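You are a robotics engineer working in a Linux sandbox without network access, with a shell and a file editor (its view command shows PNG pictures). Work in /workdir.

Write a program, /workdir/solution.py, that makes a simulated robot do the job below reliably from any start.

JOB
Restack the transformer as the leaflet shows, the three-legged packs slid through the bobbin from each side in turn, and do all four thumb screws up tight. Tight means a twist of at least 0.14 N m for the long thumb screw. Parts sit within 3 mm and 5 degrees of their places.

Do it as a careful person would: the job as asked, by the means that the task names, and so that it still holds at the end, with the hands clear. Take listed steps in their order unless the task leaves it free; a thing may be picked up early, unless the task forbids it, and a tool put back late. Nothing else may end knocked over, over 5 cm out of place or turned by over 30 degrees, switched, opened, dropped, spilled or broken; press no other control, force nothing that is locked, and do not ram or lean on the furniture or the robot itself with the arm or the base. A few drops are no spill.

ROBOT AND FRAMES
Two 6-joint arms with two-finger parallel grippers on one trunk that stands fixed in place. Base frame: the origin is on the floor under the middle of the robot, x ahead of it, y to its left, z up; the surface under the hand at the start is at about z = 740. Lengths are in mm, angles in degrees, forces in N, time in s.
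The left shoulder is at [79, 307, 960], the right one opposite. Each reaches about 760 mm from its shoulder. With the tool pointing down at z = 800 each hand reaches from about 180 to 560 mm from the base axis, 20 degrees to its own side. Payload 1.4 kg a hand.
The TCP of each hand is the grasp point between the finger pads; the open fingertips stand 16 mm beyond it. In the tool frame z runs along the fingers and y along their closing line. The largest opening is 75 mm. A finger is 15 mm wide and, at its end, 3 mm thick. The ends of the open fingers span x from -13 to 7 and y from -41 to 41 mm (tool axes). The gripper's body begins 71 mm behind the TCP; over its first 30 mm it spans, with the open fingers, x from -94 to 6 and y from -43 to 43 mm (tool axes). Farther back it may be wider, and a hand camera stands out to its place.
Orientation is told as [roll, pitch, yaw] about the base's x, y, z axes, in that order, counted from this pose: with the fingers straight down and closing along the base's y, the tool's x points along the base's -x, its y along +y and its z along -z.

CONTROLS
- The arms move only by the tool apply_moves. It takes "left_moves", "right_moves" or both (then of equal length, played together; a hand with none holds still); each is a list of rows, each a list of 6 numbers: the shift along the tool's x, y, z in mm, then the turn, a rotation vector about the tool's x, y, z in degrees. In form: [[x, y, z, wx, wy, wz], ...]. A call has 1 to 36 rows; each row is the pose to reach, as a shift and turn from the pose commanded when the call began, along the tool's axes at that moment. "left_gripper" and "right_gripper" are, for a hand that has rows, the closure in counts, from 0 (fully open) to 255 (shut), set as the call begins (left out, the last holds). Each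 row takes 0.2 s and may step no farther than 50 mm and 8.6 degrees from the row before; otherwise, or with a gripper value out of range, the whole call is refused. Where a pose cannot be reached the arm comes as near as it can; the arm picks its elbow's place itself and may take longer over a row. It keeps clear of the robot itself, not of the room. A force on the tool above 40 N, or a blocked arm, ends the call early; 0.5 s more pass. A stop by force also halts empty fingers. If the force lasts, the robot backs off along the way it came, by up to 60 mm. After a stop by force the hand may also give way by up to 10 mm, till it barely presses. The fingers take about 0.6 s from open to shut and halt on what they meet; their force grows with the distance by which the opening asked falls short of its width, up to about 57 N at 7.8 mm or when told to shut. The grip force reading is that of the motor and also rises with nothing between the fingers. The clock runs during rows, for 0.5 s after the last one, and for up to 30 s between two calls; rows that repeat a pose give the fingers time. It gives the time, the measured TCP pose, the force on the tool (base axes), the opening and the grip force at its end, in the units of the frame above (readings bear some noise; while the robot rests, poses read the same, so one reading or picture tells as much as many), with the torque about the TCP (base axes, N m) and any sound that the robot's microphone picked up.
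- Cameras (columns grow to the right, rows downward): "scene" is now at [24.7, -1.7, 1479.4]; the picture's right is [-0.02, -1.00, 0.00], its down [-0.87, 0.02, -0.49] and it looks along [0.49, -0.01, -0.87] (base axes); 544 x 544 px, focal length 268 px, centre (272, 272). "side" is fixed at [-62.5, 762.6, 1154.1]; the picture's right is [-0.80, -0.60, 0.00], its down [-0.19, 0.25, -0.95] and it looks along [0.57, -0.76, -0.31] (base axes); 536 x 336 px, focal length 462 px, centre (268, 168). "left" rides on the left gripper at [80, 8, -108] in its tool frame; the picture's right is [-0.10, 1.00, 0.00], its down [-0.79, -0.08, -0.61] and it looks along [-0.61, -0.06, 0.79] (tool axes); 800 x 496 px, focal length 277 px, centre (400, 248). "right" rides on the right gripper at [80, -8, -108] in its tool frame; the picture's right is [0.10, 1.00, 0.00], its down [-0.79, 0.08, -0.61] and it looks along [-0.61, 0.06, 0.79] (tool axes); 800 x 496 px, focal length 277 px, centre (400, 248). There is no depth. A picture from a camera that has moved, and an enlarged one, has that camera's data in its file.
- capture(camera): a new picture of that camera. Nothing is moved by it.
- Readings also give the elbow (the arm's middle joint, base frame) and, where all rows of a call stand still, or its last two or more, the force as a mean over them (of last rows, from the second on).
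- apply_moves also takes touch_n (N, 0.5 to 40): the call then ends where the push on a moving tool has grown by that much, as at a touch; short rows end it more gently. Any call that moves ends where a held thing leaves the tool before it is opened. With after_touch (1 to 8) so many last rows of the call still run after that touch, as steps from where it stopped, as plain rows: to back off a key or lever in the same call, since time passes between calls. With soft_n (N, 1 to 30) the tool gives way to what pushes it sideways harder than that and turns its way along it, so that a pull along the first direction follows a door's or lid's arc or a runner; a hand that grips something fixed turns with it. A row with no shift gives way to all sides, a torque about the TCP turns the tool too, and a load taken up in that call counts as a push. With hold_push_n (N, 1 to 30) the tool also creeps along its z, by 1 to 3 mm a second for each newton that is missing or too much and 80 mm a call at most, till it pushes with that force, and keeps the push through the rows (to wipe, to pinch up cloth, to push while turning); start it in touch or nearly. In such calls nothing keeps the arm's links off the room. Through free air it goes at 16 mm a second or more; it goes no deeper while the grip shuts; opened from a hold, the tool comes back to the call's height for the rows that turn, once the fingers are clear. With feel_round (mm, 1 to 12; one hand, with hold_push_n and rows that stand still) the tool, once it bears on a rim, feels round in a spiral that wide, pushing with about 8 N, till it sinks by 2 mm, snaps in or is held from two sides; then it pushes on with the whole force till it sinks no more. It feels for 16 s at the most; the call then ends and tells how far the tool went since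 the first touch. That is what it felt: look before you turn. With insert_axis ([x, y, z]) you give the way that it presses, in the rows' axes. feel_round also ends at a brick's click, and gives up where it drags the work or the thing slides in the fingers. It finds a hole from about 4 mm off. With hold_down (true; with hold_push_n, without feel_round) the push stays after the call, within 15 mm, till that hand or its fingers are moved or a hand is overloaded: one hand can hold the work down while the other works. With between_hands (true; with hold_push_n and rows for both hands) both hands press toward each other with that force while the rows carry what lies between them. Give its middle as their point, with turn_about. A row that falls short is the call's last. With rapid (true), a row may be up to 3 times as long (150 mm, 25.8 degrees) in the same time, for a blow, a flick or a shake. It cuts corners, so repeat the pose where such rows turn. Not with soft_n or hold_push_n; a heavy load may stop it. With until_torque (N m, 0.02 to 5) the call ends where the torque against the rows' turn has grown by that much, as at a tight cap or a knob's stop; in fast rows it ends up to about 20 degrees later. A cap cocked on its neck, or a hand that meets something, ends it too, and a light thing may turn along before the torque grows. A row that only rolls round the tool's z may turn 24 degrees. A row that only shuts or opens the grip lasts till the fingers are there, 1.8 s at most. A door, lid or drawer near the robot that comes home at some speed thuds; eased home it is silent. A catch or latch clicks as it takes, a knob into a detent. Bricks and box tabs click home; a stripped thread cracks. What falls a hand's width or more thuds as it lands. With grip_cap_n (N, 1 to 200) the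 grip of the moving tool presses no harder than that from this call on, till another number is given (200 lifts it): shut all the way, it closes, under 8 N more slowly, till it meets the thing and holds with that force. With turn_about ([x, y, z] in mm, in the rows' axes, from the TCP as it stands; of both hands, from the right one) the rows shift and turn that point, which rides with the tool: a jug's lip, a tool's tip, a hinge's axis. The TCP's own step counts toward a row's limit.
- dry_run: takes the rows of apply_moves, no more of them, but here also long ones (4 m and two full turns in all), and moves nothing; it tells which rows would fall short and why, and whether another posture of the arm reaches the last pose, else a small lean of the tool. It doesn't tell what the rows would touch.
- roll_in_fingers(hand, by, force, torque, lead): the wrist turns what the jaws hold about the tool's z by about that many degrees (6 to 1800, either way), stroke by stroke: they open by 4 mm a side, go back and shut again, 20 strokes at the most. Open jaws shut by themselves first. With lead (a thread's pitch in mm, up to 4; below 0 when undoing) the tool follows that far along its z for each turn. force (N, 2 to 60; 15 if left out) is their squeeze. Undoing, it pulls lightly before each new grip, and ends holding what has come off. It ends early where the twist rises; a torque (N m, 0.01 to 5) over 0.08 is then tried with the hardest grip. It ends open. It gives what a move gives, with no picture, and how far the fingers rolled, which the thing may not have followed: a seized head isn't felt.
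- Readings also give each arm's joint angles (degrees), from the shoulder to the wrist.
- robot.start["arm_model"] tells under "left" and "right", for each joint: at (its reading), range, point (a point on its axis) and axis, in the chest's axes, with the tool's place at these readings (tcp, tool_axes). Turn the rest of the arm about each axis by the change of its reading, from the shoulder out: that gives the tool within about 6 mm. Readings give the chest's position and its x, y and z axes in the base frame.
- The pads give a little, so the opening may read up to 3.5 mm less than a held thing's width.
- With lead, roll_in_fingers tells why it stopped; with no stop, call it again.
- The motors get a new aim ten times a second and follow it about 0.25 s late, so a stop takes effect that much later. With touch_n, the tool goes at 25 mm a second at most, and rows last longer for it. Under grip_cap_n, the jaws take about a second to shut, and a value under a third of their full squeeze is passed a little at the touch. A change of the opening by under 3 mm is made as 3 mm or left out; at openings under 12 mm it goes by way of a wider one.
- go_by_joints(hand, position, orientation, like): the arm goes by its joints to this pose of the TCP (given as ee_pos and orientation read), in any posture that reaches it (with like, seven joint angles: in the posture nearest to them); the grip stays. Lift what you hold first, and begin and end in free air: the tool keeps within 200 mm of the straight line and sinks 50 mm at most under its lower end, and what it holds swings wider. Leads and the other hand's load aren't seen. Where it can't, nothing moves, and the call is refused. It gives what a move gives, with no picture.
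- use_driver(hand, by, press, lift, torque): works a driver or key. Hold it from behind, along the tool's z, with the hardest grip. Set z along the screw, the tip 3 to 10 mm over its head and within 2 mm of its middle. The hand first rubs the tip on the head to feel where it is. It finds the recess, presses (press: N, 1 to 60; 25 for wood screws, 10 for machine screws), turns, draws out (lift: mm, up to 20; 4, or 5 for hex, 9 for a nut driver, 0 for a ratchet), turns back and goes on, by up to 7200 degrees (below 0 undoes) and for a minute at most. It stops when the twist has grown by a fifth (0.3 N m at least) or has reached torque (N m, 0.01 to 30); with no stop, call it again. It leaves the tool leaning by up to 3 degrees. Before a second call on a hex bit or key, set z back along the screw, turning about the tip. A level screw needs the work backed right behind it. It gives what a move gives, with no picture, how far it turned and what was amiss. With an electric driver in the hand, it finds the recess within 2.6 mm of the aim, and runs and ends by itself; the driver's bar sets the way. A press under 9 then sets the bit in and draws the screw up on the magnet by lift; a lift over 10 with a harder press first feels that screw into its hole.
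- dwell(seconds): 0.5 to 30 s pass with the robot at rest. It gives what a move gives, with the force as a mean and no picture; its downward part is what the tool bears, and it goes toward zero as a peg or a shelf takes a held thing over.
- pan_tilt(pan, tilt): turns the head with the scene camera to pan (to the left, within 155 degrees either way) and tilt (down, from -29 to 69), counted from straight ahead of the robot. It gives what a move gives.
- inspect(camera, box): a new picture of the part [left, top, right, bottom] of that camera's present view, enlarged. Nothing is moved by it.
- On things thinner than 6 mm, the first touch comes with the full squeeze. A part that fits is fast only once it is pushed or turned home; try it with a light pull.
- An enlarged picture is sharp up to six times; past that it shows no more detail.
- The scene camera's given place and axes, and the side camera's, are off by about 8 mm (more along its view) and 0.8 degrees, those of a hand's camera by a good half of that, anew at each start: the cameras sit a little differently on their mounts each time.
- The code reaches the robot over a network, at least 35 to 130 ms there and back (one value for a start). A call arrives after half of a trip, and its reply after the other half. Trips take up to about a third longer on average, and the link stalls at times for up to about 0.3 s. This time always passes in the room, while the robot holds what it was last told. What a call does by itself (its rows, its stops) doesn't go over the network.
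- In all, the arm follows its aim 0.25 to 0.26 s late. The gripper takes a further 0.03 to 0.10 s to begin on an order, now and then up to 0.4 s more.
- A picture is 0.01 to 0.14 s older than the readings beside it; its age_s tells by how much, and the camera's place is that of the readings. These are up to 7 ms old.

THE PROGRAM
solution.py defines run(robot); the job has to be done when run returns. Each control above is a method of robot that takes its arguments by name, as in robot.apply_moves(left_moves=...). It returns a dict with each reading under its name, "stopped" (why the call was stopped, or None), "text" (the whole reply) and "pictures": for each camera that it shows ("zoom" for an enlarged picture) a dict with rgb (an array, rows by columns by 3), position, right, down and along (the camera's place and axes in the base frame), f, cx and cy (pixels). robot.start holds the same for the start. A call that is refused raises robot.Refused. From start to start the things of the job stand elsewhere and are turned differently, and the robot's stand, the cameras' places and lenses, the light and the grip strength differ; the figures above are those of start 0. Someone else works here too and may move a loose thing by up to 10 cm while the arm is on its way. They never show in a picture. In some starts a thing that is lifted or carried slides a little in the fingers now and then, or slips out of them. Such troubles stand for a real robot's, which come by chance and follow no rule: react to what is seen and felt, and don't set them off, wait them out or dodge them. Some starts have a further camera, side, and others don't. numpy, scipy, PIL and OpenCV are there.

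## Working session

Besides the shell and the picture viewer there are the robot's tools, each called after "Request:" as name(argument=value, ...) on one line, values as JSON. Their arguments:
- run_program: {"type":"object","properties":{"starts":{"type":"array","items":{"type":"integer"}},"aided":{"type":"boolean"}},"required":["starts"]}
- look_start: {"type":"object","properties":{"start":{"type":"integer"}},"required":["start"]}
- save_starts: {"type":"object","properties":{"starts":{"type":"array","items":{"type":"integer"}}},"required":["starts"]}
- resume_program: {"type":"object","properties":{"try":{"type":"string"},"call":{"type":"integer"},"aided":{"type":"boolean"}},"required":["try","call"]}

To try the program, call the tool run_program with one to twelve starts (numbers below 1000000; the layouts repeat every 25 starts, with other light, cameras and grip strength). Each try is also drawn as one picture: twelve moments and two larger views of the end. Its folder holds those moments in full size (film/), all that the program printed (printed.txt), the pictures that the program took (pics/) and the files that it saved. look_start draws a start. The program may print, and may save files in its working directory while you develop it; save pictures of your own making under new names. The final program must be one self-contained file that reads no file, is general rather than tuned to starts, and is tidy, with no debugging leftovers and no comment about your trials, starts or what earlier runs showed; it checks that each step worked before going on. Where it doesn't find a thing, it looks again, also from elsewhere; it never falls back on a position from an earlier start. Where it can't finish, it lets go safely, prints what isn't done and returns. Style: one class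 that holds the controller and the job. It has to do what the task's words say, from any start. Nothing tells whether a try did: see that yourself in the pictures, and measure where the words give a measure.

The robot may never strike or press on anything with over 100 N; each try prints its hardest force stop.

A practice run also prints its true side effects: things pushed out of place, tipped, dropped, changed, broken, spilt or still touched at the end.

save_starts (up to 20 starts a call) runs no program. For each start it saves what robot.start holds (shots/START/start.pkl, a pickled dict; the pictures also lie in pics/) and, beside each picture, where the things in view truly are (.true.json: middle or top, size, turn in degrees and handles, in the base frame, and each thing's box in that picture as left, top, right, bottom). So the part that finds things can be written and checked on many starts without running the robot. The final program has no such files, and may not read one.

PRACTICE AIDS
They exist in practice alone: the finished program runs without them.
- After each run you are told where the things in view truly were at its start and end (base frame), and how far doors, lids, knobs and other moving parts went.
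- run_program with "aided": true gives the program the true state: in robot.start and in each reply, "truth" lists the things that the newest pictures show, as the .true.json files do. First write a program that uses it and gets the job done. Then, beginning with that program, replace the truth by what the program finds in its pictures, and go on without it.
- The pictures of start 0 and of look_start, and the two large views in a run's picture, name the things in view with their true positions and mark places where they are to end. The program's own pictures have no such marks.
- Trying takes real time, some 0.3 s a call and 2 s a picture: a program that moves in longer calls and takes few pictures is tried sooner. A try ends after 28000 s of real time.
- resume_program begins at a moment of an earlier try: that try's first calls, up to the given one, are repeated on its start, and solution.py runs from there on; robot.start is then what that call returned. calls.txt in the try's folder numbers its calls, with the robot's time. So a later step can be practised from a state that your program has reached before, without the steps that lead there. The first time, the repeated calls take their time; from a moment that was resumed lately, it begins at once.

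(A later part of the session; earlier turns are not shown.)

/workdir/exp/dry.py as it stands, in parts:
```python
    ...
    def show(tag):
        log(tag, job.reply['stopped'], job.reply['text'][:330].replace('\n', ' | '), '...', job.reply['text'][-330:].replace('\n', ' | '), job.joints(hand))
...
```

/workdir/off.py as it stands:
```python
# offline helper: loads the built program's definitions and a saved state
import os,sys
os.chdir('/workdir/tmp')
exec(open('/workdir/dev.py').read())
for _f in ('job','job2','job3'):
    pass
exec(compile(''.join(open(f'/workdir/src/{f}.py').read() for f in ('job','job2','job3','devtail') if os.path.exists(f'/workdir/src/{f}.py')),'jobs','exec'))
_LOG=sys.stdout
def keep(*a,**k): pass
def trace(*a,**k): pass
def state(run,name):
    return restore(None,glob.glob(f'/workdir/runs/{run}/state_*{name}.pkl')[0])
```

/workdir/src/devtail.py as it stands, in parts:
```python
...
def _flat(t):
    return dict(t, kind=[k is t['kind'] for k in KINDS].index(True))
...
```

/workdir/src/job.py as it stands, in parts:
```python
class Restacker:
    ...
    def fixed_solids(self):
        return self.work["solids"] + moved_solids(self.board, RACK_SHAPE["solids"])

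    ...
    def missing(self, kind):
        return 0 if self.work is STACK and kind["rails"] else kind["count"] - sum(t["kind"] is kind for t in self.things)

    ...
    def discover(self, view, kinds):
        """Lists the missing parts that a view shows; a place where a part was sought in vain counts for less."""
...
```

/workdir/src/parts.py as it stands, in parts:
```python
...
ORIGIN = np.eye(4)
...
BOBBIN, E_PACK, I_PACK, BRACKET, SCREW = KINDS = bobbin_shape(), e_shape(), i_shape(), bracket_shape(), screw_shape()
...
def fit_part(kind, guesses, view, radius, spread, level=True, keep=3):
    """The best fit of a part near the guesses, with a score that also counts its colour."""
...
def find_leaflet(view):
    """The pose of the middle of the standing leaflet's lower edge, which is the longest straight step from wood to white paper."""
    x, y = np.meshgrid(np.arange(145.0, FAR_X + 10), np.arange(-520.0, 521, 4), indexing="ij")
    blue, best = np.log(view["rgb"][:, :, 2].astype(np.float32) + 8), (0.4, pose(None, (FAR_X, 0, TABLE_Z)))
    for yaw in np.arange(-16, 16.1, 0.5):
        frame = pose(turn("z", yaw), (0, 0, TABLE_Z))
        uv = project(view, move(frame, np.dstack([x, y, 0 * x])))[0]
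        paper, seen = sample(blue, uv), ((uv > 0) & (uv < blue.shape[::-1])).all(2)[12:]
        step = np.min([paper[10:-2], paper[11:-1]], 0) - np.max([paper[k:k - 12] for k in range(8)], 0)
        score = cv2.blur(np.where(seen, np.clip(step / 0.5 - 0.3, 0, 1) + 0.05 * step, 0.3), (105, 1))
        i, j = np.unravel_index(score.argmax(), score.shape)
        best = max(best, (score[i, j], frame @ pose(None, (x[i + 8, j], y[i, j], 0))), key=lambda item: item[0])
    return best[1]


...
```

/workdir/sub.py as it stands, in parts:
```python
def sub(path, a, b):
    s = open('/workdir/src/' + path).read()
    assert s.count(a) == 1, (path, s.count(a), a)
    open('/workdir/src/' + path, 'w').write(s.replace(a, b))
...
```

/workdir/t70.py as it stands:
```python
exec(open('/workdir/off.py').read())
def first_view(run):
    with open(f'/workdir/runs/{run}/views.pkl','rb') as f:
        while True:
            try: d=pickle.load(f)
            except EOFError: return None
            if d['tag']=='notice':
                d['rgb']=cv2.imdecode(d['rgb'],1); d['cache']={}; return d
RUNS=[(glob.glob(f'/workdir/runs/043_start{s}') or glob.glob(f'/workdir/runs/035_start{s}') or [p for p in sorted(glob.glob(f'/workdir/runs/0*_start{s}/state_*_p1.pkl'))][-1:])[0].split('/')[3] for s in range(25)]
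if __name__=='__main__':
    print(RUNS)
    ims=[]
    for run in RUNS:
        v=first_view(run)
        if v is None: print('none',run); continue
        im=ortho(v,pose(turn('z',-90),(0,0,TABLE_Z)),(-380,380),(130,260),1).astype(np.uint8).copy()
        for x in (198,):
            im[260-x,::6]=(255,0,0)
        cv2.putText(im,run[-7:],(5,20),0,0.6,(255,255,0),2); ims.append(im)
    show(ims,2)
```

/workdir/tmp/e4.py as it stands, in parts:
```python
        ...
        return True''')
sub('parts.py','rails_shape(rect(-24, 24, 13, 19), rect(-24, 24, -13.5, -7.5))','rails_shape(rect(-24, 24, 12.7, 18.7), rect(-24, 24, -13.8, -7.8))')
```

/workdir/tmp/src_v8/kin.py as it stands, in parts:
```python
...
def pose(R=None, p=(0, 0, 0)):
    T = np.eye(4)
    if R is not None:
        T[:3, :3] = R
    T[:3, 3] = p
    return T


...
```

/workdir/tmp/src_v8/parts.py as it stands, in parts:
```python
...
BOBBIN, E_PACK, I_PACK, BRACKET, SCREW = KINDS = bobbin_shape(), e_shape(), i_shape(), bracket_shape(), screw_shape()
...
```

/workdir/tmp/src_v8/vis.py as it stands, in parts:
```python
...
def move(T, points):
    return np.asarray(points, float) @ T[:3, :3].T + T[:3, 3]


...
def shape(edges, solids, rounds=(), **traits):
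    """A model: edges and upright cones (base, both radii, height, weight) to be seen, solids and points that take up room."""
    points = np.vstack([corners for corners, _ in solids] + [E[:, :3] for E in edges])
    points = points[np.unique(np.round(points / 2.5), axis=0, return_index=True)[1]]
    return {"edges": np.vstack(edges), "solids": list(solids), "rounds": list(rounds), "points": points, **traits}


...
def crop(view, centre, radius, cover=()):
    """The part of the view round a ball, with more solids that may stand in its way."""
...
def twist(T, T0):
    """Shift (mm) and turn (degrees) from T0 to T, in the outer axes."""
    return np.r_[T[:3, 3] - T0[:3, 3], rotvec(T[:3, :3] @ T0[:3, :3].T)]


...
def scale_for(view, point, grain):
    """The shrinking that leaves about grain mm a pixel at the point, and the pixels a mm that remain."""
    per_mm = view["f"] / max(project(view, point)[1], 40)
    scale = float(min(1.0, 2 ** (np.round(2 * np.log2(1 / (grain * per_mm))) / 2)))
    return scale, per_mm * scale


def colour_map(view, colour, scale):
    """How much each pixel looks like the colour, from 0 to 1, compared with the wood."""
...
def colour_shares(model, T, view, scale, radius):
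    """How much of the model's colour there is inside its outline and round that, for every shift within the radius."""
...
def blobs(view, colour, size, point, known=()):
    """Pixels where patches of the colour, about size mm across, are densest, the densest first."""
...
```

View /workdir/tmp/a.png

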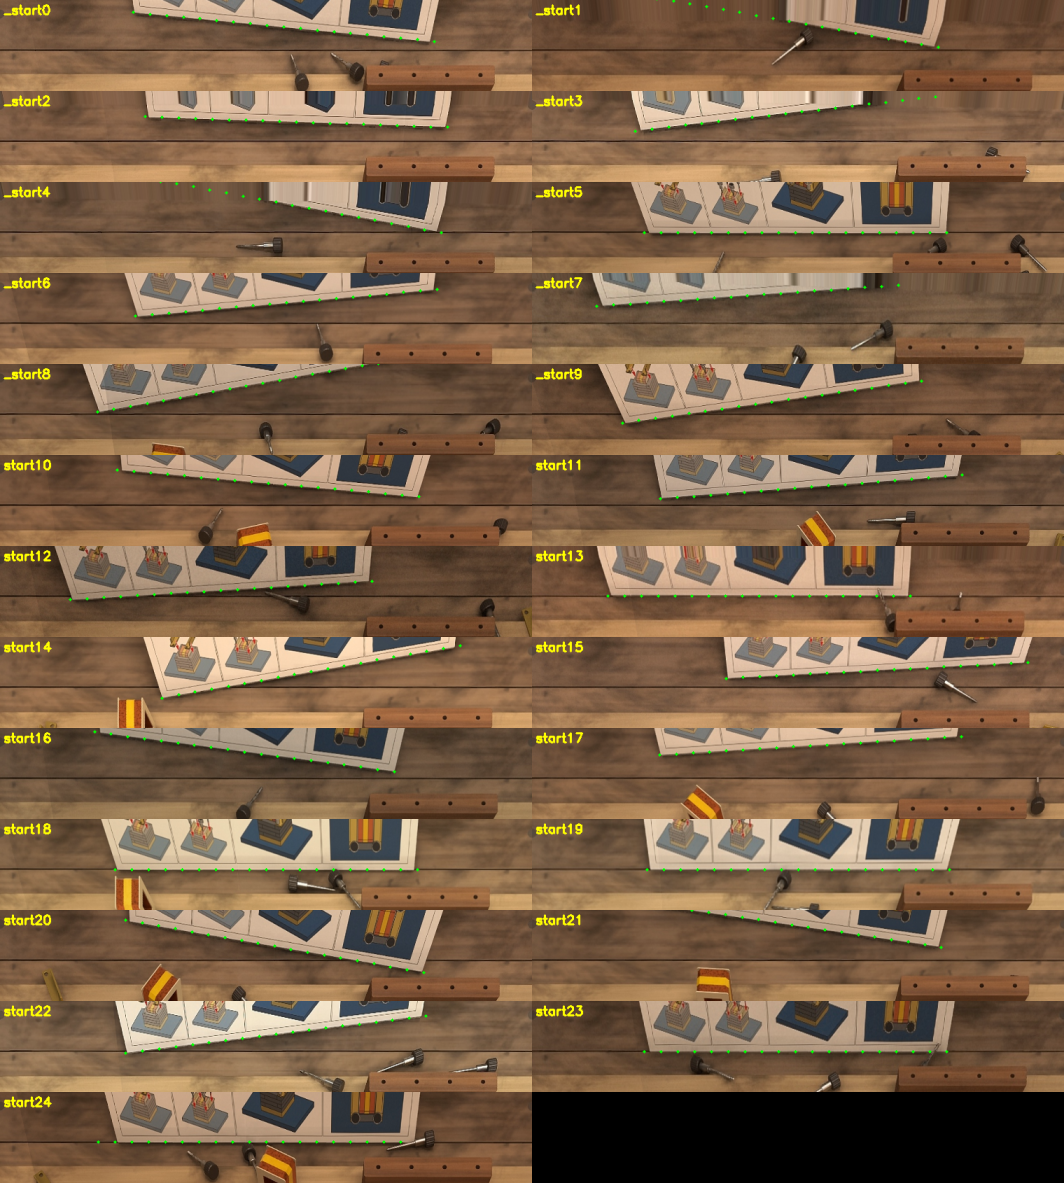

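```bash
cd /workdir; python3 - <<'E'
from sub import *
sub('parts.py','np.clip(step / 0.5 - 0.3, 0, 1) + 0.05 * step, 0.3)','np.clip(step / 0.5 - 0.3, 0, 1) + 0.15 * (paper[10:-2] - np.median(paper[:25])), 0.3)')
E
cat > t72.py <<'E'
exec(open('/workdir/t70.py').read().split("if __name__")[0])
import pickle
L=[]
def log(*a):
    if a[0]=='  found': L.append(a)
for run in [RUNS[int(s)] for s in sys.argv[1:]]:
    job=state(run,'p1'); v=first_view(run)
    job.things=[]; job.rails=[]; job.ghosts=[]; L.clear(); t0=time.time(); job.leaflet=find_leaflet(v)
    job.discover(v,KINDS)
    foot=v['foot']; tr=[(t['name'],np.array(t['centre'])-foot) for t in (v['truth'] or []) if 'board' not in t['name'] and 'foot' not in t['name'] and 'corners' not in t] if foot is not None else []
    bad=[]; cs=[]
    for t in job.things:
        c=move(t['T'],(0,0,-27 if t['kind'] is SCREW else 0)); d=min([np.linalg.norm((p-c)[:2]) for n,p in tr],default=0); cs.append(c)
        if d>9 or (t['kind']['rails'] and t['T'][2,2]<0.98): bad.append((t['kind']['name'][:5],c.round().tolist(),round(d)))
    miss=[(n[:5],p.round().tolist()) for n,p in tr if min(np.linalg.norm((p-c)[:2]) for c in cs)>9 and abs(p[1])<520]
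    print(run,[job.missing(k) for k in KINDS],'bad',bad,'miss',miss,twist(job.leaflet,ORIGIN)[[0,1,5]].round(),round(time.time()-t0),flush=True)
    pickle.dump(([_flat(t) for t in job.things],job.leaflet),open(f'first_{run}.pkl','wb'))
E
(python3 t72.py 0 2 4 6 8 10 12 14 16 18 20 22 24 > tmp/o1.txt &  python3 t72.py 1 3 5 7 9 11 13 15 17 19 21 23 > tmp/o2.txt; wait); cat tmp/o1.txt tmp/o2.txt | sed 's/\.0//g'
```

```text
035_start0 [0, 0, 0, 0, 1] bad [] miss [('long ', [135, -189, -16])] [221. -25.  -6.] 23
031_start2 [0, 0, 0, 0, 0] bad [('brack', [6, -407, -26], 11)] miss [('clamp', [17, -409, -27])] [216. -44.  -2.] 20
035_start4 [0, 0, 0, 0, 0] bad [] miss [] [227. -38. -11.] 17
035_start6 [0, 0, 0, 0, 0] bad [] miss [] [217. -29.   5.] 25
035_start8 [0, 0, 0, 0, 2] bad [] miss [('long ', [133, -4, -11])] [228.  32.  10.] 20
035_start10 [0, 0, 0, 0, 1] bad [] miss [('long ', [89, -217, -13])] [220.  -3.  -5.] 23
035_start12 [0, 0, 0, 0, 0] bad [] miss [] [196.  64.   4.] 24
043_start14 [0, 0, 0, 0, 0] bad [] miss [] [210. -64.  10.] 23
043_start16 [0, 0, 0, 0, 0] bad [('thumb', [217, -34, -27], 93)] miss [] [225.  27.  -7.] 25
043_start18 [0, 0, 0, 0, 1] bad [] miss [] [188.   0.   0.] 24
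043_start20 [0, 0, 0, 0, 0] bad [] miss [] [208. -12. -10.] 23
043_start22 [0, 0, 0, 0, 0] bad [] miss [] [212. -14.   7.] 21
043_start24 [0, 0, 0, 0, 0] bad [] miss [] [189.   4.   0.] 22
035_start1 [0, 0, 0, 0, 1] bad [] miss [] [230.  12. -10.] 21
035_start3 [0, 0, 0, 0, 0] bad [] miss [] [227.  18.   6.] 21
043_start5 [0, 0, 0, 0, 0] bad [] miss [] [187.   0.   0.] 25
035_start7 [0, 0, 0, 0, 0] bad [] miss [] [228.  72.   4.] 22
035_start9 [0, 0, 0, 0, 2] bad [] miss [] [206.  37.   8.] 21
031_start11 [0, 0, 0, 0, 0] bad [] miss [] [214. -19.   4.] 24
035_start13 [0, 0, 0, 0, 2] bad [] miss [('long ', [162, -225, -21]), ('long ', [157, -124, -16])] [190.  52.   0.] 20
043_start15 [0, 0, 4, 0, 2] bad [] miss [('strai', [-95, 255, -11]), ('strai', [-95, -255, -11]), ('strai', [10, 255, -11]), ('strai', [10, -255, -11]), ('long ', [-128, -221, -16]), ('long ', [-163, -247, -20])] [ 212. -113.    3.] 26
043_start17 [0, 0, 0, 0, 0] bad [('strai', [13, -258, -17], 5)] miss [] [235. -18.   4.] 23
043_start19 [0, 0, 0, 0, 0] bad [] miss [] [188.   0.   0.] 22
043_start21 [0, 0, 0, 0, 1] bad [] miss [('long ', [146, -272, -20])] [239.  13.  -8.] 24
043_start23 [0, 0, 0, 0, 1] bad [] miss [('long ', [159, -181, -16])] [188.   4.   0.] 20
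```

```bash
cd /workdir; cat > t73.py <<'E'
exec(open('/workdir/t70.py').read().split("if __name__")[0])
run=RUNS[int(sys.argv[1])]; job=state(run,'p1'); v=first_view(run)
sc=scale_for(v,ORIGIN[:3,3],1.5)[0]
cm=cv2.resize((255*colour_map(v,'steel',sc)).astype(np.uint8),v['rgb'].shape[1::-1])
im=v['rgb'].copy()
for k,uv in enumerate(blobs(v,'steel',30,ORIGIN[:3,3],job.fixed_solids())[:30]): cv2.putText(im,str(k),tuple(uv.astype(int)),0,1.2,(0,255,0),2)
show([im,cm],1,1400/im.shape[1])
for p in [(-95,255),(10,255),(-95,-255),(10,-255)]:
    T=pose(None,(*p,-11)); f=fit_part(I_PACK,[T],crop(v,T[:3,3],100),8,(8,8,3,6,6,8)); print(p,round(f['score'],2),round(f['match'],2),f['count'],np.ravel(colour_shares(I_PACK,f['T'],v,scale_for(v,T[:3,3],0.6)[0],0)))
E
python3 t73.py 15
```

```text
(-95, 255) 0.69 0.53 144 [0.65 0.  ]
(10, 255) 0.76 0.63 144 [0.6 0. ]
(-95, -255) 0.82 0.68 144 [0.69 0.  ]
(10, -255) 0.68 0.55 144 [0.62 0.  ]
```

View /workdir/tmp/a.png

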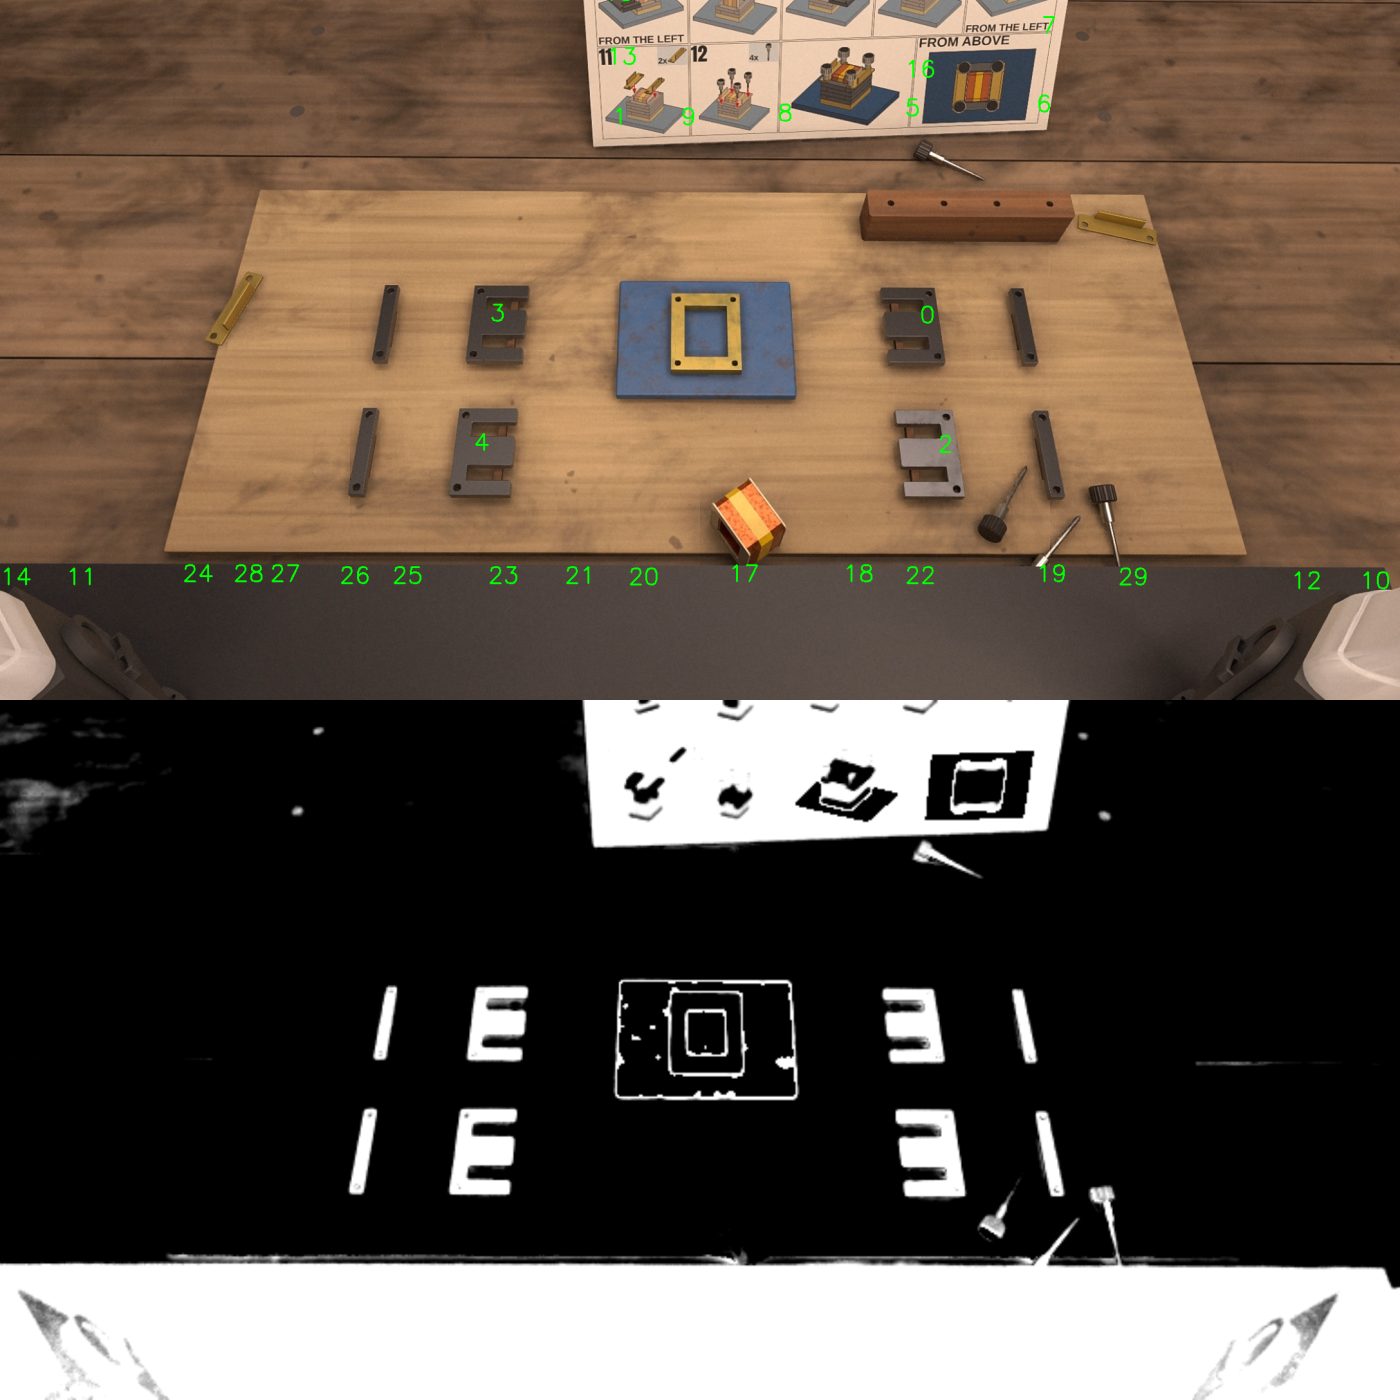

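```bash
cd /workdir && ls && wc -l src/* && cat build.sh && cat exp/full.py
```

```text
__pycache__
build.sh
dev.py
exp
lg.sh
lr.sh
mont.py
off.py
pics
runs
shots
solution.py
src
start0
sub.py
t1.py
t10.py
t11.py
t12.py
t13.py
t14.py
t15.py
t16.py
t17.py
t18.py
t19.py
t2.py
t20.py
t21.py
t22.py
t23.py
t24.py
t25.py
t26.py
t27.py
t28.py
t29.py
t3.py
t30.py
t31.py
t32.py
t33.py
t34.py
t35.py
t36.py
t37.py
t38.py
t39.py
t4.py
t40.py
t41.py
t42.py
t43.py
t44.py
t45.py
t46.py
t47.py
t48.py
t49.py
t5.py
t50.py
t51.py
t52.py
t53.py
t54.py
t55.py
t6.py
t60.py
t61.py
t62.py
t63.py
t64.py
t65.py
t66.py
t67.py
t68.py
t69.py
t7.py
t70.py
t71.py
t72.py
t73.py
t8.py
t9.py
tl.py
tmp
tr.py
tr.sh
   111 src/devtail.py
   547 src/job.py
   520 src/job2.py
   421 src/job3.py
   144 src/kin.py
   315 src/parts.py
   410 src/vis.py
  2468 total
#!/bin/bash
# usage: build.sh main_file [state.pkl]
cd /workdir
cat src/kin.py src/vis.py src/parts.py src/job.py $(ls src/job2.py src/job3.py 2>/dev/null) src/devtail.py $1 > solution.py
if [ -n "$2" ]; then echo "RESUME = '$(realpath $2)'" >> solution.py; else echo "RESUME = None" >> solution.py; fi
python3 -m py_compile solution.py && python3 -m pyflakes solution.py 2>/dev/null
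true
def main(job):
    job.do_job()
    log('END', job.progress())
BUDGET, TROUBLES = 5700, 8
```

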